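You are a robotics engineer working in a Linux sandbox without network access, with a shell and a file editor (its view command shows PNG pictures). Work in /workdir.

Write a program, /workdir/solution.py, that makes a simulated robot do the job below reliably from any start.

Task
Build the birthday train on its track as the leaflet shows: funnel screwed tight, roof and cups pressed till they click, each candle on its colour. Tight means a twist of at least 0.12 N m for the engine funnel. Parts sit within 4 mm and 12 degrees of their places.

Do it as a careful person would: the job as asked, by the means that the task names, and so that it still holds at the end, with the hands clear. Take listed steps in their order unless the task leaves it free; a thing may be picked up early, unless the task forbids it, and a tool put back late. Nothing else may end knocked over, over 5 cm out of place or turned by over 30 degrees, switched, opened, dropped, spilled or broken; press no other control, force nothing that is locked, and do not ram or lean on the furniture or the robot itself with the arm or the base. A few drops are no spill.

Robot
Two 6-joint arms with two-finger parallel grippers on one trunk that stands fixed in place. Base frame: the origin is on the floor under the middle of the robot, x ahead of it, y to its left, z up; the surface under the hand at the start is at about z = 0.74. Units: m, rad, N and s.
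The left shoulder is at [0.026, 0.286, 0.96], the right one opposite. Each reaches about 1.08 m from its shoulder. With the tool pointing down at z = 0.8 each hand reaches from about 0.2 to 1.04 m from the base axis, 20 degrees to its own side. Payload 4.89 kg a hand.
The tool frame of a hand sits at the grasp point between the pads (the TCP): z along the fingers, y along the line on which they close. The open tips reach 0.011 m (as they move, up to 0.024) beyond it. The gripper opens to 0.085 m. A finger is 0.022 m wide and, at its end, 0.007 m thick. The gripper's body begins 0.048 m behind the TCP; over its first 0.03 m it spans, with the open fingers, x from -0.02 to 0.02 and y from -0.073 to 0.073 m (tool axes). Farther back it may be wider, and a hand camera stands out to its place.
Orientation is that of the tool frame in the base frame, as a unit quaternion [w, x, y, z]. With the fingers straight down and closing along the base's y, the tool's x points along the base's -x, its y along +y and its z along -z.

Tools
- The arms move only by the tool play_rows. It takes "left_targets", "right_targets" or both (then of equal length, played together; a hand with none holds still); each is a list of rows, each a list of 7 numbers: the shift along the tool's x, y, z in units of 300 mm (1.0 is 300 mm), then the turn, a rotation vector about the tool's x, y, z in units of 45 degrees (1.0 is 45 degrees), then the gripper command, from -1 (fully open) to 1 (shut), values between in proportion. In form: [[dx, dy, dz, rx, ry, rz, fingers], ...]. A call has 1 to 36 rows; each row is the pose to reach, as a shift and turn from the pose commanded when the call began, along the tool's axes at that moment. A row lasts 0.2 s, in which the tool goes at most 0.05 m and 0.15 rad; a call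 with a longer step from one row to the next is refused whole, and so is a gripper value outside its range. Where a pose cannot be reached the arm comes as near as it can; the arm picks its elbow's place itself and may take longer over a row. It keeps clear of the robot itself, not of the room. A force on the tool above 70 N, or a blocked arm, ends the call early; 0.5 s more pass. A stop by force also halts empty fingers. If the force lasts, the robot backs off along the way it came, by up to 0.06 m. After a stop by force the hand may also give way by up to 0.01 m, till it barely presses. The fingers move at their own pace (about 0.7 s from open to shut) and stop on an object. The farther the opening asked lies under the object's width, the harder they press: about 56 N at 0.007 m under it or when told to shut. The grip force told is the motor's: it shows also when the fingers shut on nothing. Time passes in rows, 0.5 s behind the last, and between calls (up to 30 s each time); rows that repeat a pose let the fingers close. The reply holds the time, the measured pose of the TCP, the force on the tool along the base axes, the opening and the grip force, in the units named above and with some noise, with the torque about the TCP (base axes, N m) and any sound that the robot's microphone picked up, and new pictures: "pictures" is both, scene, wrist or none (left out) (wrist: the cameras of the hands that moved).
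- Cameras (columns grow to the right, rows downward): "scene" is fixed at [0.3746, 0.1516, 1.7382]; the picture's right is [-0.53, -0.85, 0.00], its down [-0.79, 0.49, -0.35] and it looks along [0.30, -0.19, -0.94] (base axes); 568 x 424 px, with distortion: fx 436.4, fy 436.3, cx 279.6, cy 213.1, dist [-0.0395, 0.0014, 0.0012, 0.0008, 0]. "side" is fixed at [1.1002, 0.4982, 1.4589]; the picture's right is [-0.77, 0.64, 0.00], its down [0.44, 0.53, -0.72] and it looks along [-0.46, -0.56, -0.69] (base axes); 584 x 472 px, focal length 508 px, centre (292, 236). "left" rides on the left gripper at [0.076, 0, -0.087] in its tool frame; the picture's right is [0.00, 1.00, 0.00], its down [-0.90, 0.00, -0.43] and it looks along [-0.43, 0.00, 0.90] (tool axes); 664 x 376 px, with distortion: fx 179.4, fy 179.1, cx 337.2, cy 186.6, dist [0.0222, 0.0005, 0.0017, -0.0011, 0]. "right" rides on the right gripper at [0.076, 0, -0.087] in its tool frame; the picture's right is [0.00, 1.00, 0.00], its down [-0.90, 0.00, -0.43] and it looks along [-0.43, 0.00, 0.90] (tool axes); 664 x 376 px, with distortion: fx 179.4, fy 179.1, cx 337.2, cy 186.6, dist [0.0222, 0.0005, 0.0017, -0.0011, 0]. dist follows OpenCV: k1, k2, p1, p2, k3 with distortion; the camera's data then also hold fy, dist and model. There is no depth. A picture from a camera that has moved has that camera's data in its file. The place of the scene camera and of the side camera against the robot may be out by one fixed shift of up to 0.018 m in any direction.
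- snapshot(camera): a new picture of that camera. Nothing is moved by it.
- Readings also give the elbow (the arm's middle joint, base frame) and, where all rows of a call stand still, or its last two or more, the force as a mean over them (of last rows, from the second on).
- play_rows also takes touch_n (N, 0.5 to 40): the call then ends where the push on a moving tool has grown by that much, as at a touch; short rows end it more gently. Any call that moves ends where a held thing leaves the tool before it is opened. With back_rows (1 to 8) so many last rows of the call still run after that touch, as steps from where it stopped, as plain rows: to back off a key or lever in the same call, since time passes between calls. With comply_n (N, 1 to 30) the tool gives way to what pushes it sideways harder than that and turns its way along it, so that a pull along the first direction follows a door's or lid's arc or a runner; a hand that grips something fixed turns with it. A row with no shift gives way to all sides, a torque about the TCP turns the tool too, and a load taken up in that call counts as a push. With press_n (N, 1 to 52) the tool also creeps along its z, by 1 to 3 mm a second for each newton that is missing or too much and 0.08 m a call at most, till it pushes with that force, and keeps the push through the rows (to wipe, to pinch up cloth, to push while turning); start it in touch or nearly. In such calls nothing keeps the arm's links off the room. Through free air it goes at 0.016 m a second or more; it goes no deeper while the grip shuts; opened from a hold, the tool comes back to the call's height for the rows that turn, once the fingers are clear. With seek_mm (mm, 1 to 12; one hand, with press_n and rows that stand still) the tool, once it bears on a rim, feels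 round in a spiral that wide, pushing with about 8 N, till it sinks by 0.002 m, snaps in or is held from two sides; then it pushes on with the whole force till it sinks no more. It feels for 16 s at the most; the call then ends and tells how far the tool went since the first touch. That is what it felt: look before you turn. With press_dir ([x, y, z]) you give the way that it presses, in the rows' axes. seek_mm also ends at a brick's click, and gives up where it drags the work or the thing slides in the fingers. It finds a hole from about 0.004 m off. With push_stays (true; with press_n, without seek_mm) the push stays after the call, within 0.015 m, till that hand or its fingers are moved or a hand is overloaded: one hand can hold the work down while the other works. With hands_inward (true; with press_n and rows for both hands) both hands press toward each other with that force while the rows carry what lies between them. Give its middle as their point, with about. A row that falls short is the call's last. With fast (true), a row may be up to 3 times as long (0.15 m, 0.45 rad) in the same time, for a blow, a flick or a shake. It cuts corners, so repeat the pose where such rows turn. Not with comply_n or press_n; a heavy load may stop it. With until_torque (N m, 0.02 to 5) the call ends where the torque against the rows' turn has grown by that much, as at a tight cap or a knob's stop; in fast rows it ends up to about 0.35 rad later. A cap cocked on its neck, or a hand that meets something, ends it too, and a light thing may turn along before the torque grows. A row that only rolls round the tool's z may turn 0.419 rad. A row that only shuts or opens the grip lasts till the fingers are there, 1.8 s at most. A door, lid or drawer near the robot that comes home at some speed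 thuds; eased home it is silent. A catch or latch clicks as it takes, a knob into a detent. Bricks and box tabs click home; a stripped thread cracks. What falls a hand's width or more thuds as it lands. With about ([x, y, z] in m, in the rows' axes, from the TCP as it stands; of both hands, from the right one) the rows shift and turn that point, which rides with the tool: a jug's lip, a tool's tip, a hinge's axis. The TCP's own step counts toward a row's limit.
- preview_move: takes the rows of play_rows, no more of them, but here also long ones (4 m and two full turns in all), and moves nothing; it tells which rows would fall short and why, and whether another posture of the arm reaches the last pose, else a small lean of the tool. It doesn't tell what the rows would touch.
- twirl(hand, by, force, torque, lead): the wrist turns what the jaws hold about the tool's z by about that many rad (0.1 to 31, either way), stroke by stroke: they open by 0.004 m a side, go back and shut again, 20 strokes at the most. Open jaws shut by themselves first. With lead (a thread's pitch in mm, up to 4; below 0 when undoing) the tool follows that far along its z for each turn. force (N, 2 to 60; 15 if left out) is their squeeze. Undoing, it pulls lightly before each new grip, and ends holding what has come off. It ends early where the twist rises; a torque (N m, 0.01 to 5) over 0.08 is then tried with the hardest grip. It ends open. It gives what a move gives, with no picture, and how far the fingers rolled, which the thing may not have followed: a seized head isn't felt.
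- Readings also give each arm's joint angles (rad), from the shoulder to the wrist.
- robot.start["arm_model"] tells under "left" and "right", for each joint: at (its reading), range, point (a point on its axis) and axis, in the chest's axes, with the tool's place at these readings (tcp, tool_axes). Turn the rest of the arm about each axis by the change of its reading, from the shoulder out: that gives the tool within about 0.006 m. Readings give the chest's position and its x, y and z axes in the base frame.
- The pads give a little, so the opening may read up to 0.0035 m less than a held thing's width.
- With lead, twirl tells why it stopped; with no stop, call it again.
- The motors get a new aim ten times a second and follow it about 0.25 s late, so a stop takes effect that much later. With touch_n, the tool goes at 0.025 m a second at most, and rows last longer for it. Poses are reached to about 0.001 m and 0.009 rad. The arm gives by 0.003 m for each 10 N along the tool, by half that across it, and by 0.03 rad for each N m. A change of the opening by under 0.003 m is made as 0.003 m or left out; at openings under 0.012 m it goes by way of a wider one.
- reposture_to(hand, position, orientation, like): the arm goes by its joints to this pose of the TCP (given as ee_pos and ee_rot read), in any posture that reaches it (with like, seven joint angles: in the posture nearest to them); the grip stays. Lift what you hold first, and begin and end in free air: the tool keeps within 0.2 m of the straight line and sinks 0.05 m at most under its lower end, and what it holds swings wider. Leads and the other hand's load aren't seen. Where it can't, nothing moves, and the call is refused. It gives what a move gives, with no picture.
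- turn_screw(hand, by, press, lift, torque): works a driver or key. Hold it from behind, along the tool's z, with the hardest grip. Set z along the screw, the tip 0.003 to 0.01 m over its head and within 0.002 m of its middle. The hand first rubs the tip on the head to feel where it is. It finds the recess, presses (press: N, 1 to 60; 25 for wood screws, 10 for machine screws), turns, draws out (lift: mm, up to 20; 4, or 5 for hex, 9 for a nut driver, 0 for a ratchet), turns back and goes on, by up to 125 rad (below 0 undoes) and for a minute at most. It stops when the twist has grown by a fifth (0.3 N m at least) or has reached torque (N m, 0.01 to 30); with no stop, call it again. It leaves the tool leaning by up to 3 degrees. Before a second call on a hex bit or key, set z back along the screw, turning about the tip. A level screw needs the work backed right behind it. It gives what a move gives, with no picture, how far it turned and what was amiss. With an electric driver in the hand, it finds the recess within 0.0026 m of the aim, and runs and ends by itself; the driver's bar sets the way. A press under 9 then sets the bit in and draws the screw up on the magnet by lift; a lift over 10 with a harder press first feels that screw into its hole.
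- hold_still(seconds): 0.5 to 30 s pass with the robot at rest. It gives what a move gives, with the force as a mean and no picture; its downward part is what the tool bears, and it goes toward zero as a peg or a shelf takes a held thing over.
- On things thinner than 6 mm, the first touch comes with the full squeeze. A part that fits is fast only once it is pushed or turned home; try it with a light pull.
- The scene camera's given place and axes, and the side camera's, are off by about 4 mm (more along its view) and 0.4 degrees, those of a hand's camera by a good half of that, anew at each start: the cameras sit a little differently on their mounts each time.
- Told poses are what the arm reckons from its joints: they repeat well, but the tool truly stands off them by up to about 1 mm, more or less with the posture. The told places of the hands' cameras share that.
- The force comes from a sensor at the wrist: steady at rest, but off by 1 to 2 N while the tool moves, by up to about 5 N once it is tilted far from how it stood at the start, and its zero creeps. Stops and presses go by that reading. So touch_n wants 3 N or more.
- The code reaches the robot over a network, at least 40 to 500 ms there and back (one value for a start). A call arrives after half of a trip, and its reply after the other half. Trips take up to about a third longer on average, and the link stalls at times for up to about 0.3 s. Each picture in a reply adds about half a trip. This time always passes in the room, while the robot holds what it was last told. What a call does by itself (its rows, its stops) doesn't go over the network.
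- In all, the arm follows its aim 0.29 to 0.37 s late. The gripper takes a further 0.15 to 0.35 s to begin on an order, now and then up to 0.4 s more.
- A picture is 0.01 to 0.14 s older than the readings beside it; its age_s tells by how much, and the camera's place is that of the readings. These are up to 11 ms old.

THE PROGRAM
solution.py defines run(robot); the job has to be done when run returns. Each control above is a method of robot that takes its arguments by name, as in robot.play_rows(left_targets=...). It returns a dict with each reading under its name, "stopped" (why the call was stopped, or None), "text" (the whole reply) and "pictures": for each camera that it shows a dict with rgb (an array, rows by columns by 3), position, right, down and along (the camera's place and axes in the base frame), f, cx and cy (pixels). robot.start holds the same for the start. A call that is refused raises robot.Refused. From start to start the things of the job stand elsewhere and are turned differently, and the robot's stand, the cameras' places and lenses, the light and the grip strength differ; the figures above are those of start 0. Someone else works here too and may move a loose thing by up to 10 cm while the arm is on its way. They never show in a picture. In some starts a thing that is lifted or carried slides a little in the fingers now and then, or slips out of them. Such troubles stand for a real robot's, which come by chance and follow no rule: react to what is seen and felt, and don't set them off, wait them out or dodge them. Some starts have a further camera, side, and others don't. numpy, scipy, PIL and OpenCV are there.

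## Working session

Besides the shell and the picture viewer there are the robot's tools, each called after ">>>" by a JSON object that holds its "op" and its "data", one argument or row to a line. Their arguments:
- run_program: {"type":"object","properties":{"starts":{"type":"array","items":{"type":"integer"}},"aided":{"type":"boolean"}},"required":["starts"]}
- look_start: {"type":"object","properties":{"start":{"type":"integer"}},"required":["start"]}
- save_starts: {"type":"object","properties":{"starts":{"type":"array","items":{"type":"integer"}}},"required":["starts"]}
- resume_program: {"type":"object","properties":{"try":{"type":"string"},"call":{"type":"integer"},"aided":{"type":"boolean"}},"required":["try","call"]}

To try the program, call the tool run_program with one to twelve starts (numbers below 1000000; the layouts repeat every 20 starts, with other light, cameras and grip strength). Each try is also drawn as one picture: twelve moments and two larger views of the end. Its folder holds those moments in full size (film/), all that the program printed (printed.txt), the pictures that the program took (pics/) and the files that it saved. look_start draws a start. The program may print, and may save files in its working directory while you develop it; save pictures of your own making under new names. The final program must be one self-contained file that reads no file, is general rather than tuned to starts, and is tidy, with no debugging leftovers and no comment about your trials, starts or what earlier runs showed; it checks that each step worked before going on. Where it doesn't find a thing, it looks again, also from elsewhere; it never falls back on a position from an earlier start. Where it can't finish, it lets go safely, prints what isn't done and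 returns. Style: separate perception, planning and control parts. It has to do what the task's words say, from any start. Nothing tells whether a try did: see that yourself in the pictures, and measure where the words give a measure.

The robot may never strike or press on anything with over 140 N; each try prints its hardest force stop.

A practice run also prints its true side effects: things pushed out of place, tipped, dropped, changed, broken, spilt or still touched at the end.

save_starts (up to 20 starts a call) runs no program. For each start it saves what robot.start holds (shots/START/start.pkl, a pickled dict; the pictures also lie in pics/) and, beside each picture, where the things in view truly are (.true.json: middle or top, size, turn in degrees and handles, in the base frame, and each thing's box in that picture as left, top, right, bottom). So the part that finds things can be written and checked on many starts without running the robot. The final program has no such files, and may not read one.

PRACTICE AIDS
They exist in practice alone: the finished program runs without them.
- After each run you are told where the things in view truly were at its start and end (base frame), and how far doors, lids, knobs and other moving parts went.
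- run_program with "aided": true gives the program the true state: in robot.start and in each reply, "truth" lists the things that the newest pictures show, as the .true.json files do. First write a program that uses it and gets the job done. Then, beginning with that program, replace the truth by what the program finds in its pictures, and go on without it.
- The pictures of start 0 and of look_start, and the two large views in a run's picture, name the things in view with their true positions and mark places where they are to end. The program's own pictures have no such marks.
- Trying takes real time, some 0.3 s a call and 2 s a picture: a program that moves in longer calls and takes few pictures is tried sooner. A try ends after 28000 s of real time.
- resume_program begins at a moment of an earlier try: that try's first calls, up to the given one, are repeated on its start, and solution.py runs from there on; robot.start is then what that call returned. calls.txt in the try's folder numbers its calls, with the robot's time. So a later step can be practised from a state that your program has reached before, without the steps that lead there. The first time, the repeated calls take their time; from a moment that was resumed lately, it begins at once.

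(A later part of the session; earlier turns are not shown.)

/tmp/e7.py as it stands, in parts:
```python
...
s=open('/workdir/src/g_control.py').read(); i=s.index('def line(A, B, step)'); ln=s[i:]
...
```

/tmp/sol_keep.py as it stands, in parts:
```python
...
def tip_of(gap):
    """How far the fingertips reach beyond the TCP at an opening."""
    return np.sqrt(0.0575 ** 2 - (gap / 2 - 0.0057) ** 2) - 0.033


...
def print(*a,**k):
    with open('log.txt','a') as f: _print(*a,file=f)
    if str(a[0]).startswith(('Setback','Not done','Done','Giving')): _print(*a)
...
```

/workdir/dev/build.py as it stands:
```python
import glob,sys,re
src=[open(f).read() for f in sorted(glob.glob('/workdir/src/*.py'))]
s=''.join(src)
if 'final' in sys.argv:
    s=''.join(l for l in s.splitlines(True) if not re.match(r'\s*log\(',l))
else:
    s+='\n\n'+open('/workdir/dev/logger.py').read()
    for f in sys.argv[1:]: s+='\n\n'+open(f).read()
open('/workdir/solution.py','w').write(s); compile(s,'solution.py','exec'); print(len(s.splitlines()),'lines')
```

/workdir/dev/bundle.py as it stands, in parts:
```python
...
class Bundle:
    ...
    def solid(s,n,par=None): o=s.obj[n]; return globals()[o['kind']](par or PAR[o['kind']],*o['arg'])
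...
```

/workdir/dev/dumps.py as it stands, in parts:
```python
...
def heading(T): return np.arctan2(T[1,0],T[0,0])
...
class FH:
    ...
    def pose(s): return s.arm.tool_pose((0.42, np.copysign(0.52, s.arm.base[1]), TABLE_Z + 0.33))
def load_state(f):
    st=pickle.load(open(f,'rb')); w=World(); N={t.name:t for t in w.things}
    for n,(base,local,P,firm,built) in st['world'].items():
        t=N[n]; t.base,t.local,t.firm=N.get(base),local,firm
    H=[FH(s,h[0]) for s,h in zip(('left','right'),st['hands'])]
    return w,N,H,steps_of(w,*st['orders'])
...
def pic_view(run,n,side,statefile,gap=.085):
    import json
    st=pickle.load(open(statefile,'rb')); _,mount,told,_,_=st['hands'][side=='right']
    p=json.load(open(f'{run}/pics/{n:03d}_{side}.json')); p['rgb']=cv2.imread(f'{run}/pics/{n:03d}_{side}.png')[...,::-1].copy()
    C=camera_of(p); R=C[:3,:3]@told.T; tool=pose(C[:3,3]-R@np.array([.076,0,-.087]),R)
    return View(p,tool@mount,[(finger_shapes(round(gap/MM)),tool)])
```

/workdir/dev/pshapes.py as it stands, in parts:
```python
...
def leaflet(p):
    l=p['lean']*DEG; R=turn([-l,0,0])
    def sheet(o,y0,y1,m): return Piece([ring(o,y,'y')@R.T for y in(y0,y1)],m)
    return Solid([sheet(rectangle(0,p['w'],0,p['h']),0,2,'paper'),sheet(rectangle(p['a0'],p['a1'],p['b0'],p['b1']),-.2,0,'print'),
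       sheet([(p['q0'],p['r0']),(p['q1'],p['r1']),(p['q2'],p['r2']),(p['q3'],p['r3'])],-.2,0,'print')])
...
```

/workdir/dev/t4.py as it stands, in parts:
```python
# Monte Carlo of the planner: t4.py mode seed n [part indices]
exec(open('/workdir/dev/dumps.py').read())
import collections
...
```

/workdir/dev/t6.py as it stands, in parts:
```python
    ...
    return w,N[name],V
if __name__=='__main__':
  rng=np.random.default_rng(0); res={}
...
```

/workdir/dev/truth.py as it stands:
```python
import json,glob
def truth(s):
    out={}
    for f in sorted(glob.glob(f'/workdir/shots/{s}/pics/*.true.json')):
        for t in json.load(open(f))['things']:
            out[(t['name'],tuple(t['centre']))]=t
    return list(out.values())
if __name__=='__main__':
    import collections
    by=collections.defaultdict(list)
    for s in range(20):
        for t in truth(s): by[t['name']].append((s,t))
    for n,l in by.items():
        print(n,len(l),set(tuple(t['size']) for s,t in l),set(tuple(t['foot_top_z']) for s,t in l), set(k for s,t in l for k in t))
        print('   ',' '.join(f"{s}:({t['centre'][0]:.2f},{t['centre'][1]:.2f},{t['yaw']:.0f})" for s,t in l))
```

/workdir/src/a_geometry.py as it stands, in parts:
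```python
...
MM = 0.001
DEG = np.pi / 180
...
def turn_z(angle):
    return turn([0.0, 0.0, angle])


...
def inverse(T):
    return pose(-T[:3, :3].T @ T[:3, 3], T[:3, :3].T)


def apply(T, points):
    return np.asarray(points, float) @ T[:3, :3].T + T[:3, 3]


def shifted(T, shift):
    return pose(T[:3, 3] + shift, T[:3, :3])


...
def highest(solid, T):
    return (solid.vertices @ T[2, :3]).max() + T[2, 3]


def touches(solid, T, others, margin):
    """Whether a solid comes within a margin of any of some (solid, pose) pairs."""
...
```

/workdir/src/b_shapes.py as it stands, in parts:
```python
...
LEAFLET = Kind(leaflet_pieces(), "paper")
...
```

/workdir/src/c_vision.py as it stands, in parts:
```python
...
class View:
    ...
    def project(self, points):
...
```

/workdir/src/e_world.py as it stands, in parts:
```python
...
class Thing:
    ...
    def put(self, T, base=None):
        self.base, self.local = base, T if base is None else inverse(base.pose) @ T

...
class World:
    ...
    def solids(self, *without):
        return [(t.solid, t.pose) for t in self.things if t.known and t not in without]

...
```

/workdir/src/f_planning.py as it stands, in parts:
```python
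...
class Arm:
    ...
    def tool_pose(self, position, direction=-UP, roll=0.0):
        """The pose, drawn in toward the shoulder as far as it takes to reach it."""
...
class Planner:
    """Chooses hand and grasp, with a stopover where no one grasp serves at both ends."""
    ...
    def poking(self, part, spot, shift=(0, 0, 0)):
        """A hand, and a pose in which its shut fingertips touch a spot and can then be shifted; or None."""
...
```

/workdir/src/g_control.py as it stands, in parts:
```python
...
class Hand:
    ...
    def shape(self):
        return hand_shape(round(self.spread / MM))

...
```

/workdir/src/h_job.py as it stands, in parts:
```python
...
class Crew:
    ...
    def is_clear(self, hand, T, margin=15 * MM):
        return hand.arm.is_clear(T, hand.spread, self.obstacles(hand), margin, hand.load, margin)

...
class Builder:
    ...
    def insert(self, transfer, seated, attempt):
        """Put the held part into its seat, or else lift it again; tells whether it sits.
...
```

>>> {"op": "run_program", "data": {
  "starts": [5018]
}}

```text
start 5018: the program ran to its end; ended at 989 s after 404 calls; force stops 0; side effects: none; picture: runs/043_start5018/film.png
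truly, at the start (base frame, m): train track middle [0.789, -0.133, 0.759], turned -89.0 degrees; engine chassis middle [0.632, 0.223, 0.774], turned 153.0 degrees; engine boiler middle [0.487, 0.282, 0.758], turned 69.0 degrees; engine cab middle [0.982, 0.192, 0.76], turned 161.0 degrees; train wagon middle [0.496, 0.095, 0.754], turned -60.0 degrees; birthday candle middle [0.798, -0.424, 0.78], turned -88.0 degrees; train wagon middle [0.498, -0.13, 0.754], turned 66.0 degrees; birthday candle middle [0.714, -0.426, 0.78], turned -88.0 degrees; train wagon middle [0.465, -0.016, 0.754], turned 162.0 degrees; birthday candle middle [0.84, -0.423, 0.78], turned -88.0 degrees; train wagon middle [0.666, -0.12, 0.754], turned 64.0 degrees; birthday candle middle [0.756, -0.425, 0.78], turned -88.0 degrees; sun figure middle [0.775, 0.23, 0.791], turned -92.0 degrees; number figure middle [0.773, 0.166, 0.791], turned -92.0 degrees; engine funnel middle [0.978, 0.306, 0.754], turned 59.0 degrees; cab roof middle [0.862, 0.25, 0.747], turned -86.0 degrees
truly, at the end (base frame, m): train track middle [0.789, -0.133, 0.759], turned -89.0 degrees; engine chassis middle [0.77, 0.029, 0.785], turned -88.0 degrees; engine boiler middle [0.769, 0.048, 0.791], turned -88.0 degrees; engine cab middle [0.772, -0.003, 0.793], turned -88.0 degrees; train wagon middle [0.772, -0.074, 0.765], turned -90.0 degrees; birthday candle middle [0.772, -0.074, 0.807], turned -59.0 degrees; train wagon middle [0.773, -0.155, 0.765], turned -89.0 degrees; birthday candle middle [0.773, -0.155, 0.807], turned -63.0 degrees; train wagon middle [0.775, -0.234, 0.765], turned -88.0 degrees; birthday candle middle [0.775, -0.234, 0.807], turned -88.0 degrees; train wagon middle [0.776, -0.314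, 0.765], turned -89.0 degrees; birthday candle middle [0.776, -0.314, 0.807], turned -89.0 degrees; sun figure middle [0.825, -0.019, 0.797], turned -89.0 degrees; number figure middle [0.83, -0.204, 0.797], turned -88.0 degrees; engine funnel middle [0.769, 0.051, 0.817], turned -109.0 degrees; cab roof middle [0.771, -0.003, 0.821], turned -88.0 degrees
Setback: the pink wagon slipped out of the fingers
Done: the train is built
```

```bash
cd /workdir && export OMP_NUM_THREADS=1 && python dev/build.py final && md5sum solution.py old/final_a.py && ls runs/043_start5018 | grep -E "state|leaf" | head -30 && head -30 runs/043_start5018/log.txt
```

```text
2376 lines
12575f52f537e826dd8a260c9e06b71a  solution.py
12575f52f537e826dd8a260c9e06b71a  old/final_a.py
d000_leaf_22.pkl
state116.pkl
state135.pkl
state182.pkl
state197.pkl
state212.pkl
state22.pkl
state226.pkl
state249.pkl
state270.pkl
state291.pkl
state314.pkl
state326.pkl
state339.pkl
state352.pkl
state36.pkl
state365.pkl
state381.pkl
state403.pkl
state67.pkl
state83.pkl
    rack candle rack (0.776 0.208 0.740) 0.59 0.01
    rack candle rack (0.776 -0.432 0.740) 0.83 0.34
    rack candle rack (0.772 0.207 0.740) 0.51 0.03
    rack candle rack (0.774 0.209 0.740) 0.50 0.02
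    rack candle rack (0.773 -0.428 0.740) 0.78 0.74
    rack candle rack (0.513 -0.830 0.740) 0.57 0.00
    rack candle rack (0.779 -0.424 0.740) 0.73 0.20
    rack candle rack (0.778 -0.424 0.740) 0.71 0.64
    rack figure rack (0.773 0.191 0.740) 0.84 0.78
    rack figure rack (0.771 0.191 0.740) 0.72 0.69
    rack figure rack (0.769 0.195 0.740) 0.72 0.76
    rack figure rack (0.644 -0.766 0.740) 0.79 0.00
    rack figure rack (0.516 -0.812 0.740) 0.51 0.00
    rack figure rack (0.516 -0.811 0.740) 0.52 0.00
    rack figure rack (0.771 0.193 0.740) 0.69 0.00
SURVEY missing []
CAL right teal wagon m0.89(-0.25 -0.18 0.78)(-0.03 0.01 0.44) (-2.01 -1.09 -1.44)(-0.24 0.30 0.21)
CAL left pink wagon m0.89(0.12 0.27 0.18)(-0.01 0.01 -2.18) (1.29 -0.23 3.82)(-0.17 0.26 0.23)
LEAF [('pink', 'teal', 'yellow', 'purple'), ('orange', 'green')] m0.89(-3.96 -2.44 3.31)(0.83 0.03 0.95)
  t 73.5 cpu 28 call 22
-- chassis seen True m0.84 *m0.84(0.72 -0.07 -0.69)(0.35 -0.02 0.02) m0.55 (0.632 0.223 0.740)
  grip left y tilt 1 gap 46.7 F (-0.3 0.0 0.2) N 55.0 
  inhand *m0.89(-0.04 -0.14 0.02)(0.11 0.08 0.03) gap 46.7
  target True m0.94(-0.11 -0.65 -0.52)(0.11 0.16 -0.02)
  felt (0.23 0.62 -0.14)(-0.04 0.25 -0.25) F (-0.4 0.6 2.9) M [-0.04, -0.04, 0.02] gap 46.7 
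  placed chassis m0.79  (-0.25 -0.10 0.06)(0.28 -0.21 0.02) (61.9 0.1)
  t 103.5 cpu 30 call 36
-- cab seen True *m0.90(0.30 0.47 -0.06)(0.04 -0.04 0.08) m0.90 (0.982 0.192 0.740)
  grip left y tilt 20 gap 44.7 F (-0.5 -0.2 1.3) N 55.9 STOPOVER
  inhand *m0.11(-0.16 -0.04 -0.09)(-0.02 0.03 -0.00) m0.13(-0.18 -0.06 -0.40)(-0.00 -0.02 -0.02) m0.13(-0.23 -0.05 -0.44)(-0.01 -0.32 -0.01) gap 44.7
```

```bash
cd /workdir && cat src/e_world.py
```

```text
# =============================================================================
# Perception: the things on the table
# =============================================================================

FOUND, PRESENT, GLIMPSED = 0.58, 0.42, 0.3
MATCHED, WELL_MATCHED, RECOGNISED = 0.42, 0.62, 1.25
ON_TABLE, IN_HOLE, ANYHOW = spread(5, 0.6, 0.4, 6), spread(3, 0.6, 0.3, 4), spread(6, 6, 12, 12)
ROUGHLY, IN_SEAT, ASKEW = spread(8, 0.6, 0.1, 6), spread(2, 1.5, 3, 5), spread(2, 1, 1.5, 3)
CAMERA_SPREAD = np.repeat([2.5 * MM, 0.3 * DEG], 3)
STEADY_GRIP, SLID_GRIP, SWUNG_GRIP = (np.array([0.4 * MM, 0.3 * MM, slide * MM, 0.5 * DEG, swing * DEG, 0.4 * DEG])
                                      for slide, swing in ((0.4, 0.5), (3, 0.5), (3, 8)))


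class Thing:
    """One thing; its pose is kept relative to its `base`, which is a thing, a hand or None."""

    def __init__(self, name, kind):
        self.name, self.kind, self.solid = name, kind, kind.solid
        self.base = self.local = self.last_seen = None
        self.firm = False

    @property
    def pose(self):
        return self.local if self.base is None else self.base.pose @ self.local

    @property
    def known(self):
        return self.local is not None and (self.base is None or self.base.known)

    @property
    def middle(self):
        return apply(self.pose, self.solid.centre)

    @property
    def is_askew(self):
        return self.base is None and (self.pose[2, 2] < 0.98 or self.pose[2, 3] > TABLE_Z + 6 * MM)

    def put(self, T, base=None):
        self.base, self.local = base, T if base is None else inverse(base.pose) @ T

    def forget(self):
        if self.known:
            self.last_seen = self.middle
        self.base = self.local = None

    def body(self, T, uncertainty, *frame):
        return Body([(self.solid, np.eye(4))], T, uncertainty, *frame)


def standing_fit(thing, views, others):
    """Fit a thing that stands about where it is believed to; it may lean, or face the other way."""
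    upright, shift = (IN_HOLE, 2 * MM) if thing.base else (ON_TABLE, 4 * MM)
    likely = [thing.pose] + [by_colours(views[-1:], thing.solid, thing.pose @ facing, others, shift)
                             for facing in thing.kind.facings]
    around = [shifted(likely[1], (x, y, 0)) for x, y in arc((0, 0), 5 * MM, 0, 300, 6)]
    body = best_fit(views, [thing.body(T, upright) for T in likely], others)
    if body.match < WELL_MATCHED:
        body = best_fit(views, [thing.body(T, upright) for T in [body.pose] + around], others)
    if body.match < WELL_MATCHED:
        leaning = best_fit(views, [thing.body(T, ANYHOW) for T in [body.pose] + likely], others)
        body = leaning if leaning.match > body.match + 0.1 else body
    return body


def merit_of(body, views, others):
    """How well edges and colours bear out a loose body, less a penalty if it floats or is sunk in the table."""
    solid = body.members[0][0]
    height = lowest(solid, body.pose) - TABLE_Z
    floats = height > 3 * MM and not touches(solid, body.pose, others, 3 * MM)
    return body.match + Pattern(views, solid, body.pose, others).score() - 0.3 * floats - 50 * max(-height - 2 * MM, 0)


class World:
    """All things of the kit, and where they are believed to be."""

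    def __init__(self):
        self.track, self.leaflet = Thing("track", TRACK), Thing("leaflet", LEAFLET)
        self.chassis, self.boiler, self.cab = Thing("chassis", CHASSIS), Thing("boiler", BOILER), Thing("cab", CAB)
        self.roof, self.funnel = Thing("roof", ROOF), Thing("funnel", FUNNEL)
        self.wagons = {colour: Thing(f"{colour} wagon", kind) for colour, kind in WAGONS.items()}
        self.candles = {colour: Thing(f"{colour} candle", kind) for colour, kind in CANDLES.items()}
        self.cups = [Thing(f"cup {k + 1}", CUP) for k in range(4)]
        self.figures = {"orange": Thing("sun", SUN), "green": Thing("number", NUMBER)}
        self.racks = {Thing("candle rack", CANDLE_RACK): (list(self.candles.values()), CANDLE_HOLES),
                      Thing("figure rack", FIGURE_RACK): (list(self.figures.values()), FIGURE_HOLES)}
        self.things = [self.track, self.leaflet, *self.racks, self.chassis, *self.wagons.values(), self.boiler,
                       self.cab, self.roof, *self.figures.values(), *self.candles.values(), *self.cups, self.funnel]

    def solids(self, *without):
        return [(t.solid, t.pose) for t in self.things if t.known and t not in without]

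    def missing(self):
        return [t for t in self.things if not t.known]

    def firm_group(self, thing):
        """The lowest thing that this one is firmly joined to, and all that is firm on that."""
        while thing.firm:
            thing = thing.base
        group = [thing]
        for member in group:
            group += [t for t in self.things if t.firm and t.base is member]
        return group

    def find_missing(self, views):
        """Search the views for all unknown things, large ones first."""
        racked = [*self.candles.values(), *self.figures.values()]
        for thing in self.things:
            if not thing.known:
                find = (self.find_leaflet if thing is self.leaflet else self.find_rack if thing in self.racks
                        else self.find_in_rack if thing in racked else self.find_on_table)
                find(thing, views)

    def find_on_table(self, thing, views):
        kind, others = thing.kind, self.solids(thing)
        guesses = [(view, T) for view in views for spot in blobs(view, kind, others)
                   for T in poses_at(kind, np.eye(4), spot)]
        score, T = best_match(thing.solid, guesses, others)
        if score > FOUND:
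            thing.put(T)
        return thing.known

    def sightings(self, thing, views, middle, reach):
        """Spots where the views show a lost thing's colour, and no other thing that has moved there."""
        for view in views:
            self.refresh(view)
        return stray_spots(views, thing.kind, self.solids(thing), middle, reach, reach / 50)

    def find_close(self, thing, views, spot):
        """Find a thing in its rack, or else in any attitude, from close views all round a spot."""
        if self.find_in_rack(thing, views) and not self.measure_loose(thing, views):
            thing.forget()
        return thing.known or self.find_anyhow(thing, views, spot)

    def find_anyhow(self, thing, views, spot):
        others = self.solids(thing)
        for centre in stray_spots(views, thing.kind, others, spot, 0.05, 3 * MM)[:1]:
            poses = likely_poses(thing.kind, views, others, centre)
            upright = [pose(T[:3, 3] * (1, 1, 0) + TABLE_Z * UP, turn_onto(T[:3, 2], UP) @ T[:3, :3])
                       for T in poses if T[2, 2] > 0.9 and T[2, 3] < TABLE_Z + 6 * MM]
            bodies = [thing.body(T, ON_TABLE) for T in upright] + [thing.body(T, ANYHOW) for T in poses]
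            for body in bodies:
                fit_bodies(views, [body], others, (9, 6, 4, 3, 2.5))
            merits = [merit_of(body, views, others) + 0.1 * (k < len(upright)) for k, body in enumerate(bodies)]
            log("anyhow", thing, views, bodies, merits, spot, self)
            if max(merits, default=0) > RECOGNISED:
                thing.put(thing.kind.settled(bodies[np.argmax(merits)].pose))
        return thing.known

    def find_rack(self, rack, views):
        """The racks look alike, so each is told by what stands in it."""
        inside = [thing for thing in self.racks[rack][0] if thing.local is None or thing.base is rack]
        others, matches = self.solids(rack), []
        for view in views:
            for spot in blobs(view, rack.kind, others):
                score, T = best_match(rack.solid, [(view, T) for T in poses_at(rack.kind, np.eye(4), spot)], others)
                if score > PRESENT:
                    filled = np.mean([self.in_holes(thing, rack, T, [view])[0] for thing in inside] or [score])
                    log("rack", rack, T, score, filled)
                    matches += [(score + filled, T)] if filled > GLIMPSED else []
        if matches:
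            rack.put(max(matches, key=lambda match: match[0])[1])
            for thing in inside:
                self.find_in_rack(thing, views)
        return rack.known

    def in_holes(self, thing, rack, rack_pose, views):
        """The best (score, pose) of a thing in the holes of a rack."""
        others = self.solids(thing, rack, *self.racks[rack][0]) + [(rack.solid, rack_pose)]
        poses = [rack_pose @ at(*hole) @ facing for hole in self.racks[rack][1] for facing in thing.kind.facings]
        patterns = [Pattern([view], thing.solid, T, others) for view in views for T in poses]
        climbs = [(p.climb(sliding_steps(3 * MM, 0)[:2], 4)[0], p.pose) for p in patterns if p.visible > 0.4]
        return max(climbs, key=lambda pair: pair[0], default=(0.0, None))

    def find_in_rack(self, thing, views):
        for rack, (contents, _) in self.racks.items():
            if thing in contents and rack.known:
                score, T = self.in_holes(thing, rack, rack.pose, views)
                if score > PRESENT:
                    thing.put(T, rack)
        return thing.known

    def find_leaflet(self, leaflet, views):
        """The leaflet stands somewhere behind the track and faces it."""
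        if not self.track.known:
            return
        guesses = [self.track.pose @ pose((x * MM, y * MM, 0), turn_z(yaw * DEG))
                   for x in range(-160, 161, 40) for y in (80, 130, 180) for yaw in (-10, 0, 10)]
        view = max(views, key=lambda v: Pattern([v], LEAFLET_PRINTS, guesses[len(guesses) // 2]).area)
        score, T = best_match(LEAFLET_PRINTS, [(view, T) for T in guesses], self.solids())
        if score > FOUND:
            leaflet.put(T)

    def read_leaflet(self, view):
        """The wagons' and the figures' colours from front to rear, or None if they are not clear."""
        T = Pattern([view], LEAFLET_PRINTS, self.leaflet.pose).climb(sliding_steps(6 * MM, 2 * DEG), 12)[1]
        body = Body([(LEAFLET_PRINTS, np.eye(4))], T, spread(8, 1, 0.3, 3))
        fit_bodies([view], [body], self.solids(self.leaflet), spans=(9, 6, 4))
        window = np.mgrid[-8:9:2, -4:5:2].reshape(2, -1).T
        orders = []
        for colours, spots in ((self.wagons, LEAFLET_WAGONS), (self.figures, LEAFLET_FIGURES)):
            pixels = view.project(apply(body.pose, np.array([on_leaflet(window + spot) for spot in spots]) * MM))
            orders.append(name_colours(view.sample(view.rgb, pixels).mean(1), colours))
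        if body.match < MATCHED or not all(orders):
            return None
        self.leaflet.put(body.pose)
        return orders

    def refresh(self, view):
        """Forget the loose things that a view shows to be gone, and search it for them."""
        gone = []
        for thing in self.things:
            if thing.known and thing.base is None and thing is not self.leaflet:
                pattern = Pattern([view], thing.solid, thing.pose, self.solids(thing), 18)
                if pattern.visible > 0.6 and pattern.area > 120:
                    if pattern.climb(sliding_steps(3 * MM, 4 * DEG), 3)[0] < PRESENT:
                        gone.append((thing, thing.pose))
        for thing, old_pose in gone:
            thing.forget()
            if not (self.find_rack if thing in self.racks else self.find_on_table)(thing, [view]):
                thing.put(old_pose)

    def camera_error(self, thing, views):
        """The error of the camera that took views from all round a thing, or None if the thing is not seen."""
        others = self.solids(thing)
        body = thing.body(by_colours(views, thing.solid, thing.pose, others), ROUGHLY)
        error = fit_bodies(views, [body], others, (12, 12, 9, 7, 5, 4, 3, 2.5), CAMERA_SPREAD)
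        if body.match < WELL_MATCHED:
            return None
        thing.put(body.pose)
        return error

    def measure(self, things, views, uncertainty, focus=None):
        """Fit things, each with what is firm on it, to the views; tells whether the first one matched."""
        groups = [self.firm_group(thing) for thing in things]
        others = self.solids(*itertools.chain(*groups))

        def fit(poses):
            fitted = [Body([(t.solid, inverse(g[0].pose) @ t.pose) for t in g], T, uncertainty,
                           focus=focus if g[0] is self.track else None) for g, T in zip(groups, poses)]
            fit_bodies(views, fitted, others)
            return fitted

        bodies = fit([g[0].pose for g in groups])
        if min(body.match for body in bodies) < WELL_MATCHED:
            second = fit([by_colours(views, g[0].solid, g[0].pose, self.solids(g[0])) for g in groups])
            bodies = [b if b.match > a.match + 0.1 else a for a, b in zip(bodies, second)]
        if bodies[0].match < MATCHED:
            return False
        for group, body in zip(groups, bodies):
            if body.match > 0.33:
                group[0].put(body.pose, group[0].base)
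        return True

    def measure_all(self, views):
        """Measure all things. Two cups that then stand in one place are the same, so the other is searched for."""
        for thing in self.things:
            if thing.known and thing is not self.leaflet:
                self.measure([thing], views, ROUGHLY)
        for first, second in itertools.combinations(self.cups, 2):
            if first.known and second.known and np.linalg.norm(first.middle - second.middle) < CUP.solid.radius:
                second.forget()
        self.find_missing(views)

    def measure_loose(self, thing, views):
        """Measure a thing that is only roughly known; tells whether it was seen."""
        if thing.base in self.racks:
            self.measure_loose(thing.base, views)
        others = self.solids(thing)
        if thing.is_askew:
            T = by_colours(views, thing.solid, thing.pose, others, 2 * MM)
            body = best_fit(views, [thing.body(guess, ASKEW) for guess in (thing.pose, T)], others)
            body.pose = thing.kind.settled(body.pose)
        else:
            body = standing_fit(thing, views, others)
        seen = body.match > MATCHED and not body.is_refuted
        if seen:
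            thing.put(body.pose, thing.base)
        return seen

    def measure_held(self, part, view, grasp):
        """Measure how a part sits between the pads; it may have slid down, or swung about their middle.

        The picture of a thin part, which is seen edge on, does not tell that.
        """
        hand, others = part.base, self.solids(part)
        view.blockers = view.blockers[:1]
        y, pivot = hand.pose[:3, 1], apply(hand.pose, grasp.pivot)
        z = unit(UP - y * y[2])
        axes = np.column_stack([np.cross(y, z), y, z])

        def fit(uncertainty, moves):
            guesses = [nudged(part.pose, np.r_[-slide * MM * z, swing * DEG * y], pivot) for slide, swing in moves]
            return best_fit([view], [part.body(T, uncertainty, axes, pivot) for T in guesses], others)

        body = fit(STEADY_GRIP, [(0, 0)])
        log("fit", body)
        for uncertainty, moves, margin in ((SLID_GRIP, itertools.product((0, 4, 8, 12), [0]), 0.08),
                                           (SWUNG_GRIP, itertools.product((0, 6), (0, -12, 12, -24, 24)), 0.12)):
            if grasp.width > THIN and body.match < 0.78:
                slipped = fit(uncertainty, moves)
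                log("refit", slipped)
                body = slipped if slipped.match > max(body.match + margin, MATCHED) else body
        log("inhand", hand, part, body, view, self)
        if not body.is_refuted:
            part.put(body.pose, hand)
        view.blockers.append((part.solid, part.pose))
        return not body.is_refuted

    def sits(self, part, views):
        """Whether the views show a part where it is believed to sit on its base, which is measured anew."""
        if part.base:
            self.measure([part.base], views, IN_HOLE, part.middle)
        group = self.firm_group(part)
        body = Body([(t.solid, inverse(part.pose) @ t.pose) for t in group], part.pose, IN_SEAT)
        fit_bodies(views, [body], self.solids(*group), (9, 6, 4, 2.5))
        log("placed", part, body, views, self)
        distance = np.linalg.norm(apply(body.pose, part.solid.centre) - part.middle)
        angle = np.linalg.norm(rotvec_of(inverse(part.pose) @ body.pose) * (1, 1, part.kind.turns != ROUND))
        return not body.is_refuted and distance < 3.5 * MM and angle < 8 * DEG
```

```bash
cd /workdir && sed -n 27,70p runs/043_start5018/log.txt; ls runs/043_start5018 | grep -i cab; grep -l "STOPOVER" runs/03[5-9]*/log.txt runs/040*/log.txt | wc -l; grep -h -B1 "STOPOVER" runs/03[5-9]*/log.txt runs/040*/log.txt | cut -c1-110 | grep -v '^--$' | paste - - | awk '{print}' | cut -c1-220 | head -60
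```

```text
  t 103.5 cpu 30 call 36
-- cab seen True *m0.90(0.30 0.47 -0.06)(0.04 -0.04 0.08) m0.90 (0.982 0.192 0.740)
  grip left y tilt 20 gap 44.7 F (-0.5 -0.2 1.3) N 55.9 STOPOVER
  inhand *m0.11(-0.16 -0.04 -0.09)(-0.02 0.03 -0.00) m0.13(-0.18 -0.06 -0.40)(-0.00 -0.02 -0.02) m0.13(-0.23 -0.05 -0.44)(-0.01 -0.32 -0.01) gap 44.7
  felt (-0.45 0.00 0.18)(-0.16 0.19 0.03) F (-0.7 -1.3 -0.3) M [0.23, -0.13, 0.06] gap 44.7 stopped in row 25 (left hand): touch
  placed cab m0.69  (0.33 -0.68 0.29)(-0.03 0.06 -28.02) 
    spot (0.580 0.200 0.764) 0.388
    spot (0.580 0.200 0.764) 0.381
  anyhow cab 5 1.85/0.89 up1.00 1.75/0.89 up1.00 1.46/0.71 up-1.00 0.90/0.26 up-0.97 0.82/0.26 up0.15 (0.580 0.200 0.760) cpu 45
-- cab seen True *m0.96(0.12 0.04 -0.04)(0.10 0.01 0.07) m0.95 (0.580 0.200 0.740)
  grip left y tilt 1 gap 33.9 F (-0.4 -0.3 0.5) N 54.6 
  inhand *m0.91(0.17 -0.07 -0.04)(-0.13 0.07 0.05) gap 33.9
  target True m0.85(-0.11 0.19 -0.21)(-0.04 -0.08 0.15)
  felt (0.17 0.29 -0.39)(0.08 -0.05 -0.22) F (0.0 -0.1 1.1) M [-0.01, -0.02, 0.02] gap 33.9 stopped in row 27 (left hand): touch
  placed cab m0.84  (-0.46 -0.91 0.65)(0.06 0.19 -0.35) 
  t 186.3 cpu 47 call 67
-- boiler seen True m0.78 *m0.78(-0.47 0.08 -0.58)(-0.01 0.35 -0.25) m0.54 (0.486 0.279 0.740)
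  grip left y tilt 0 gap 32.8 F (0.0 -0.7 0.7) N 44.8 
  inhand *m0.62(-0.08 0.02 -0.29)(0.16 0.15 0.08) m0.62(0.07 0.05 -0.55)(0.18 0.16 0.12) m0.64(0.00 0.09 -0.40)(0.22 0.41 0.08) gap 32.8
  target True m0.86(-0.10 0.08 -0.03)(0.04 -0.00 -0.20)
  felt (0.18 -0.54 11.59)(0.14 -0.08 -0.04) F (-0.4 -0.7 -0.7) M [0.08, -0.06, 0.0] gap 32.8 stopped in row 20 (left hand): touch
  felt (0.38 -0.54 10.89)(0.14 -0.25 -0.04) F (-0.4 -0.7 -0.6) M [0.08, -0.08, 0.02] gap 32.8 stopped in row 3 (left hand): touch
  sought (0.68 -0.64 7.79)(0.07 -0.65 -0.04) F (-0.8 0.2 6.9) M [0.1, -0.24, 0.02] gap 32.8 
  felt (0.58 0.16 0.69)(-0.19 0.08 0.12) F (1.0 -0.5 0.7) M [0.02, -0.08, 0.01] gap 32.8 stopped in row 5 (left hand): touch
  placed boiler m0.66  (-0.03 -0.82 0.14)(-0.50 -0.38 0.14) 
  t 222.1 cpu 51 call 83
-- funnel seen True m0.90 *m0.91(-0.10 0.06 -0.69)(-0.01 -0.01 -0.81) (0.978 0.306 0.740)
  grip left y tilt 10 gap 25.5 F (-0.5 -0.5 -0.6) N 40.6 STOPOVER
  inhand *m0.91(0.14 -0.21 -0.03)(0.07 0.16 0.01) gap 25.5
  felt (0.49 -0.58 -0.06)(0.07 0.17 0.15) F (0.1 0.5 0.8) M [-0.14, -0.04, 0.04] gap 25.5 stopped in row 25 (left hand): touch
  placed funnel m0.86  (0.75 1.49 -0.56)(2.90 -0.26 -0.21) 
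-- funnel seen True m0.87 *m0.88(0.62 -0.01 -0.28)(-0.05 0.08 0.66) (0.581 0.199 0.740)
  grip left y tilt 0 gap 25.5 F (-0.2 0.1 0.3) N 54.4 
  inhand *m0.73(0.14 -0.07 0.06)(0.04 0.06 -0.00) m0.72(0.02 -0.06 0.24)(0.04 0.04 -0.00) m0.72(-4.40 -0.04 1.17)(0.01 -22.80 -0.00) gap 25.5
  target True m0.74(-0.16 -0.28 -0.38)(-0.02 0.00 0.22)
  felt (0.34 0.16 2.62)(-0.07 0.17 0.04) F (0.3 -0.1 0.9) M [-0.11, 0.04, 0.02] gap 25.5 stopped in row 12 (left hand): touch
  twirled (-1.10 0.80 0.00)(0.42 0.26 -117.96) F (0.2 -0.3 0.2) M [0.02, 0.01, 0.0] gap 38.0 fingers rolled: 5.201 | strokes: 3
  twirled (-0.50 -0.20 -1.10)(0.08 -0.03 -55.96) F (0.3 0.0 0.1) M [0.0, -0.01, -0.01] gap 38.0 fingers rolled: 5.201 | strokes: 3
  twirled (0.10 0.70 -0.70)(0.79 -0.11 5.65) F (0.0 0.3 0.1) M [-0.05, -0.03, 0.01] gap 38.0 fingers rolled: 5.201 | strokes: 4
  twirled (-0.30 -0.10 -2.00)(-0.08 0.16 -15.30) F (0.1 0.2 0.1) M [-0.04, -0.03, 0.0] gap 38.0 fingers rolled: 3.142 | strokes: 4 | stopped: the twist at the wrist rose to the torque asked for
  t 385.2 cpu 54 call 116
-- roof seen True m0.91 *m0.91(0.64 0.81 -0.89)(-0.05 -0.07 -0.40) (0.862 0.250 0.740)
  grip left y tilt 0 gap 42.0 F (0.0 0.6 0.1) N 54.7 
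  inhand m0.70(0.07 -0.16 -0.16)(-0.23 -0.18 0.18) *m0.81(-0.05 -0.15 0.39)(-0.29 0.16 0.21) gap 42.0
ov005_pick_cab.jpg
ov006_inhand_cab.jpg
ov007_placed_cab.jpg
ov008_anyhow_cab.jpg
ov009_pick_cab.jpg
ov010_inhand_cab.jpg
ov011_target_cab.jpg
ov012_placed_cab.jpg
12
-- pink wagon seen True *m0.89(-0.00 -0.86 0.50)(-0.07 0.01 -1.20) m0.89 m0.79 (1.082 -0.405 0.741)	  grip right y tilt 30 gap 46.8 F (0.2 1.6 1.1) N 43.2 STOPOVER
-- number seen True *m0.68(0.45 -1.12 0.08)(-0.06 0.11 0.63) m0.68 m0.40 (0.925 0.143 0.746)	  grip left y tilt 10 gap 8.1 F (0.6 0.2 0.4) N 43.8 STOPOVER
-- boiler seen True *m0.87(1.41 0.01 -0.19)(0.03 0.19 0.55) m0.87 m0.62 (0.989 0.303 0.739)	  grip left x tilt 10 gap 64.5 F (0.7 -0.6 -0.1) N 44.5 STOPOVER
-- cab seen True m0.91 *m0.91(-0.23 -0.36 0.07)(0.09 0.04 -0.23) (0.982 0.192 0.740)	  grip left y tilt 20 gap 44.7 F (0.3 -0.3 0.3) N 54.2 STOPOVER
-- funnel seen True *m0.92(1.81 -0.20 -0.26)(0.06 0.00 0.22) m0.91 (0.978 0.307 0.740)	  grip left y tilt 10 gap 25.5 F (0.0 0.0 0.3) N 52.7 STOPOVER
-- teal wagon seen True m0.85 *m0.85(0.31 -0.47 0.04)(0.50 0.46 0.07) (0.512 -0.085 0.768)	  grip left x tilt 40 gap 55.9 F (-0.6 -0.3 -0.2) N 53.1 STOPOVER
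-- teal wagon seen True *m0.87(0.04 0.52 0.04)(-1.82 -0.33 -0.06) m0.87 (0.540 0.069 0.768)	  grip left x tilt 40 gap 55.9 F (-2.0 0.6 2.6) N 53.3 STOPOVER
-- pink wagon seen True m0.86 *m0.86(0.12 -0.37 -0.05)(0.19 0.39 -0.58) (0.587 -0.070 0.768)	  grip right x tilt 40 gap 56.0 F (3.2 0.4 0.6) N 42.2 STOPOVER
-- boiler seen True *m0.83(-0.29 0.02 0.54)(-0.80 1.09 -0.00) m0.83 (0.538 0.308 0.766)	  grip left x tilt 8 gap 64.4 F (0.3 -0.7 1.0) N 32.7 STOPOVER
-- boiler seen True m0.88 *m0.88(0.62 0.61 -0.04)(3.01 0.04 0.61) (0.538 0.163 0.758)	  grip left x tilt 48 gap 64.4 F (0.4 -0.1 -0.5) N 33.0 STOPOVER
-- funnel seen True *m0.91(-0.10 0.01 -0.15)(-0.03 0.03 0.36) m0.91 (1.028 0.220 0.740)	  grip left y tilt 20 gap 25.7 F (-1.2 1.1 -1.1) N 54.8 STOPOVER
-- number seen True *m0.65(1.08 -1.15 0.04)(-0.70 -0.72 0.11) m0.55 m0.60 m0.52 (0.931 0.153 0.746)	  grip left y tilt 10 gap 7.9 F (0.0 -0.2 -0.6) N 55.5 STOPOVER
-- pink wagon seen True *m0.88(0.32 -0.71 1.07)(-0.01 0.07 0.23) m0.88 m0.76 (1.082 -0.405 0.741)	  grip right y tilt 30 gap 46.8 F (0.4 0.6 0.2) N 45.9 STOPOVER
-- cup 3 seen True *m0.86(0.02 -0.77 0.69)(0.01 0.03 0.39) m0.84 (0.754 -0.272 0.741)	  grip right y tilt 10 gap 26.9 F (0.2 0.2 0.0) N 46.2 STOPOVER
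-- number seen True m0.66 *m0.67(-0.23 1.05 0.14)(-0.03 0.02 -1.56) m0.34 (0.924 0.141 0.746)	  grip left y tilt 10 gap 8.2 F (-0.6 -0.3 0.1) N 46.7 STOPOVER
-- boiler seen True *m0.88(-0.04 -0.35 -0.54)(-0.05 0.04 -0.53) m0.87 m0.63 (0.990 0.303 0.740)	  grip left x tilt 10 gap 64.5 F (0.3 0.5 0.4) N 48.8 STOPOVER
-- cab seen True m0.91 *m0.91(-0.25 -0.01 0.32)(0.23 0.09 0.32) (0.983 0.193 0.740)	  grip left y tilt 14 gap 34.1 F (0.0 -0.6 0.9) N 49.2 STOPOVER
-- funnel seen True m0.89 *m0.89(0.35 0.06 0.23)(0.07 -0.01 -0.64) (0.978 0.308 0.741)	  grip left y tilt 10 gap 25.7 F (0.3 0.1 0.5) N 61.0 STOPOVER
-- teal wagon seen True *m0.86(-0.49 0.01 0.72)(0.16 0.46 0.22) m0.86 (0.738 0.118 0.768)	  grip left x tilt 40 gap 56.1 F (1.6 0.5 1.0) N 49.9 STOPOVER
-- teal wagon seen True m0.92 *m0.92(-0.21 0.03 -2.10)(-7.76 -0.06 0.32) (0.580 0.017 0.766)	  grip right x tilt 49 gap 55.6 F (1.1 -1.1 1.4) N 49.6 STOPOVER
-- roof seen True *m0.94(-0.25 -0.10 0.72)(-0.07 -0.14 0.39) m0.94 (0.788 0.171 0.763)	  grip left y tilt 10 gap 41.9 F (-0.3 -0.1 0.5) N 61.0 STOPOVER
-- roof seen True *m0.94(-0.24 0.14 0.14)(0.01 0.20 0.18) m0.94 (0.626 0.069 0.755)	  grip left y tilt 30 gap 41.9 F (-0.3 -0.4 0.2) N 60.4 STOPOVER
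-- roof seen True *m0.93(0.78 -0.06 -0.30)(-0.32 -0.01 0.27) m0.93 (0.628 0.067 0.755)	  grip right y tilt 30 gap 41.9 F (-2.7 0.0 2.4) N 60.8 STOPOVER
-- funnel seen True m0.97 *m0.97(-0.03 -0.14 0.07)(-0.03 0.04 -0.30) (1.028 0.220 0.741)	  grip left y tilt 20 gap 25.7 F (-0.1 -0.3 0.0) N 42.1 STOPOVER
-- number seen True *m0.66(0.14 0.36 -0.29)(-0.01 0.02 0.44) m0.65 m0.37 (0.930 0.153 0.746)	  grip left y tilt 10 gap 7.9 F (-0.4 0.2 0.3) N 52.7 STOPOVER
```

```bash
cd /workdir && export OMP_NUM_THREADS=1 && cat dev/lib2.py | head -20; cat > dev/t9.py <<'E'
exec(open('/workdir/dev/dumps.py').read())
w,N,H,steps=load_state('runs/043_start5018/state36.pkl'); P=Planner(w,H); s=steps[1]; t=s.part
print('leaflet',w.leaflet.pose[:3,3].round(3),heading(w.leaflet.pose)/DEG,'bases',[h.arm.base.round(3) for h in H])
c=np.array([1.037,.167,.757]); print('in leaflet',apply(inverse(w.leaflet.pose),c).round(3),'start',apply(inverse(w.leaflet.pose),t.middle).round(3))
for a in range(0,180,30):
    T=pose((0,0,.74),turn_z(a*DEG))@t.kind.rests[1]; T=shifted(T,(c-apply(T,t.solid.centre))*(1,1,0)); t.put(T)
    spot=np.r_[c[:2],highest(t.solid,T)]
    print(a,'overlap',[touches(t.solid,T,w.solids(t),m*MM) for m in(0,-2,-6)],'poke',P.poking(t,spot) is not None)
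    ok=[]
    for tilt in range(0,70,10):
      for az in range(0,360,20):
        d=turn_z(az*DEG)@np.array([np.sin(tilt*DEG),0,-np.cos(tilt*DEG)]); h=H[0]
        for roll in np.arange(-2.7,2.8,.3):
            U=h.arm.tool_pose(spot-tip_of(0)*d,d,roll)
            if np.linalg.norm(apply(U,(0,0,tip_of(0)))-spot)<MM and h.arm.is_clear(U,0,w.solids(t),MM): ok.append((tilt,az)); break
    print('  ',ok)
    break
E
python dev/t9.py; grep -h -A3 -- "^-- cab.*0.98[0-9] 0.19" runs/*/log.txt | grep -E "grip|Setback" | cut -c1-100
```

```text
import sys,glob,pickle,time; sys.path.insert(0,'/workdir/dev')
for f in sorted(glob.glob('/workdir/src/*.py')):
    exec(compile(open(f).read(),f,'exec'))
from geo import load,tile,ortho
from truth import truth
np.set_printoptions(suppress=True,linewidth=200,precision=4)
def camT(p):
    R=np.column_stack([p['right'],p['down'],p['along']]); u,_,vt=np.linalg.svd(R); return pose(p['position'],u@vt)
def oldview(f,hand):
    p=load(f); v=View(p,camT(p))
    v.blockers=[(finger_shapes(round(p[h+'_gap']*1000),4 if h==hand else 3),pose(*p[h+'_pose'])) for h in('left','right')]
    v.name=f; return v
def overlay(view,placed,s=2,crop=None,name=''):
    pts=[]
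    for i,(so,T) in enumerate(placed):
        e=visible_edges(view,so,T,placed[:i]+placed[i+1:],most=500)
        if len(e.points): pts.append(view.project(apply(T,e.points)))
    lo=np.zeros(2,int); hi=view.size
    if crop is not None:
        c=view.project(np.array(crop[0])); lo=np.clip(c-crop[1],0,np.maximum(view.size-2*crop[1],0)).astype(int); hi=lo+2*crop[1]
leaflet [0.879 0.14  0.743] -82.27010130213793 bases [array([0.06, 0.42, 0.96]), array([ 0.06, -0.42,  0.96])]
in leaflet [-0.005  0.16   0.013] start [-0.037  0.109  0.016]
0 overlap [True, True, True] poke False
   []
  grip left y tilt 14 gap 34.0 F (0.6 0.4 2.9) N 43.4 STOPOVER
  grip left y tilt 14 gap 34.6 F (-0.1 0.4 1.3) N 48.4 STOPOVER
  grip left y tilt 14 gap 34.0 F (0.5 0.2 0.5) N 53.1 STOPOVER
  grip left y tilt 14 gap 33.9 F (-0.8 0.1 1.6) N 33.2 STOPOVER
  grip left y tilt 20 gap 44.7 F (0.3 -0.3 0.3) N 54.2 STOPOVER
  grip left y tilt 14 gap 34.1 F (0.0 -0.6 0.9) N 49.2 STOPOVER
  grip left y tilt 20 gap 44.7 F (-0.5 -0.2 1.3) N 55.9 STOPOVER
```

```bash
cd /workdir && export OMP_NUM_THREADS=1 && cat > dev/t10.py <<'E'
exec(open('/workdir/dev/dumps.py').read())
w,N,H,steps=load_state('runs/043_start5018/state36.pkl')
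ims=[]
for n in (53,59,60,63):
    v=pic_view('runs/042_start5018',n,'left','runs/043_start5018/state36.pkl')
    im=cv2.resize(cv2.imread(f'runs/042_start5018/pics/{n:03d}_left.png'),None,fx=2,fy=2,interpolation=cv2.INTER_CUBIC)
    pts=apply(w.leaflet.pose,np.vstack([np.linspace(a,b,120) for a,b in zip(LEAFLET.solid.starts,LEAFLET.solid.ends)]))
    pts=pts[apply(inverse(v.camera),pts)[:,2]>.03]
    for u in (v.project(pts)*2+.5).round().astype(int):
        if 0<=u[0]<im.shape[1] and 0<=u[1]<im.shape[0]: im[u[1],u[0]]=(0,0,255)
    ims.append(im[100:650,200:1000])
cv2.imwrite('/workdir/view/a.png',np.vstack([np.hstack(ims[:2]),np.hstack(ims[2:])]))
E
python dev/t10.py
```

```text
(no output)
```

View /workdir/view/a.png

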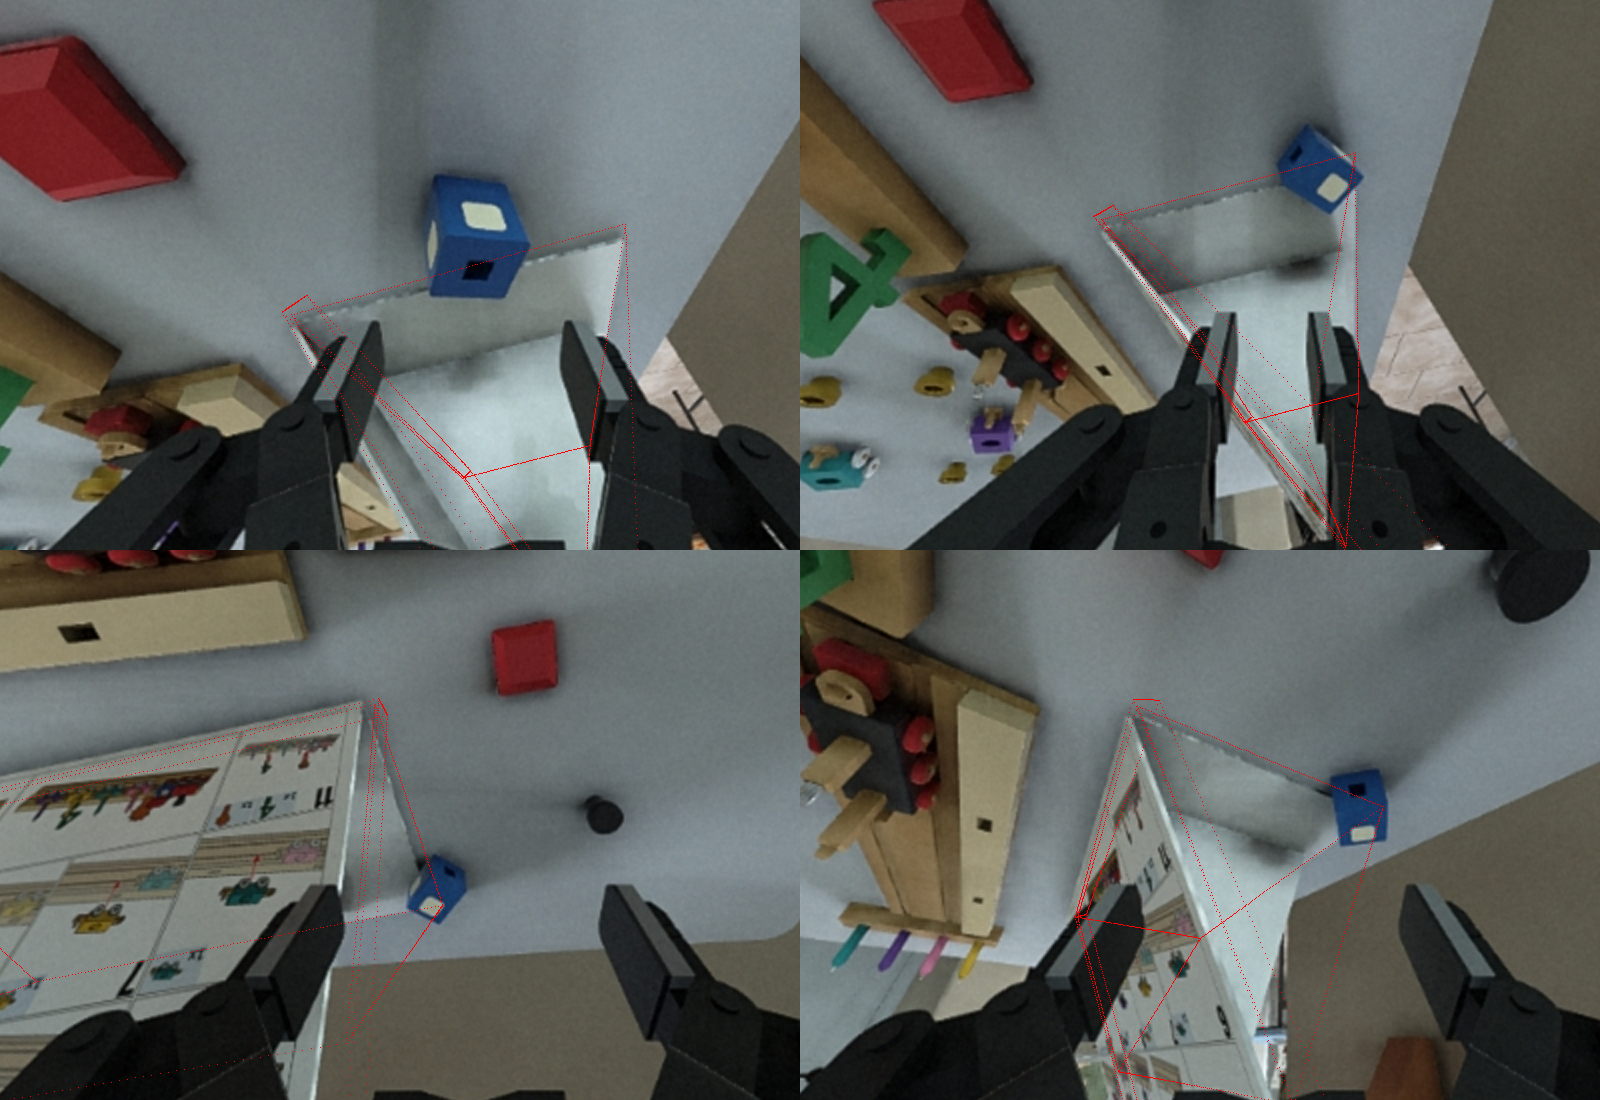

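```bash
cd /workdir && export OMP_NUM_THREADS=1 && cat > dev/t11.py <<'E'
exec(open('/workdir/dev/dumps.py').read())
def rect(v,L,plane,val,ur,vr,s=2):
    U,V=np.meshgrid(np.arange(ur[0],ur[1],1/s),np.arange(vr[1],vr[0],-1/s)); P=np.stack([U.ravel(),V.ravel()],1)
    P=apply(L,np.insert(P,plane,val,axis=1)*MM); px=v.project(P).astype(np.float32); px[apply(inverse(v.camera),P)[:,2]<.02]=-9
    im=cv2.remap(v.bgr,px[:,0].reshape(U.shape),px[:,1].reshape(U.shape),cv2.INTER_CUBIC)
    for u in range(-500,600,50):
        if ur[0]<=u<ur[1]: im[::4,int((u-ur[0])*s)]=(0,0,255); cv2.putText(im,str(u),(int((u-ur[0])*s)+2,12),0,.4,(0,0,255))
        if vr[0]<u<=vr[1]: im[int((vr[1]-u)*s),::4]=(0,0,255); cv2.putText(im,str(u),(2,int((vr[1]-u)*s)-2),0,.4,(0,0,255))
    return im
if __name__=='__main__':
  w,N,H,steps=load_state('runs/043_start5018/state36.pkl'); a=[];b=[]
  for n in (52,53,61,63):
    v=pic_view('runs/042_start5018',n,'left','runs/043_start5018/state36.pkl'); v.bgr=cv2.imread(f'runs/042_start5018/pics/{n:03d}_left.png')
    a.append(rect(v,w.leaflet.pose,2,0,(-60,160),(-20,230),1.8)); b.append(rect(v,w.leaflet.pose,0,55,(-10,210),(-10,260),1.8))
  cv2.imwrite('/workdir/view/a.png',np.vstack([np.hstack(a),np.hstack(b)]))
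E
python dev/t11.py
```

```text
(no output)
```

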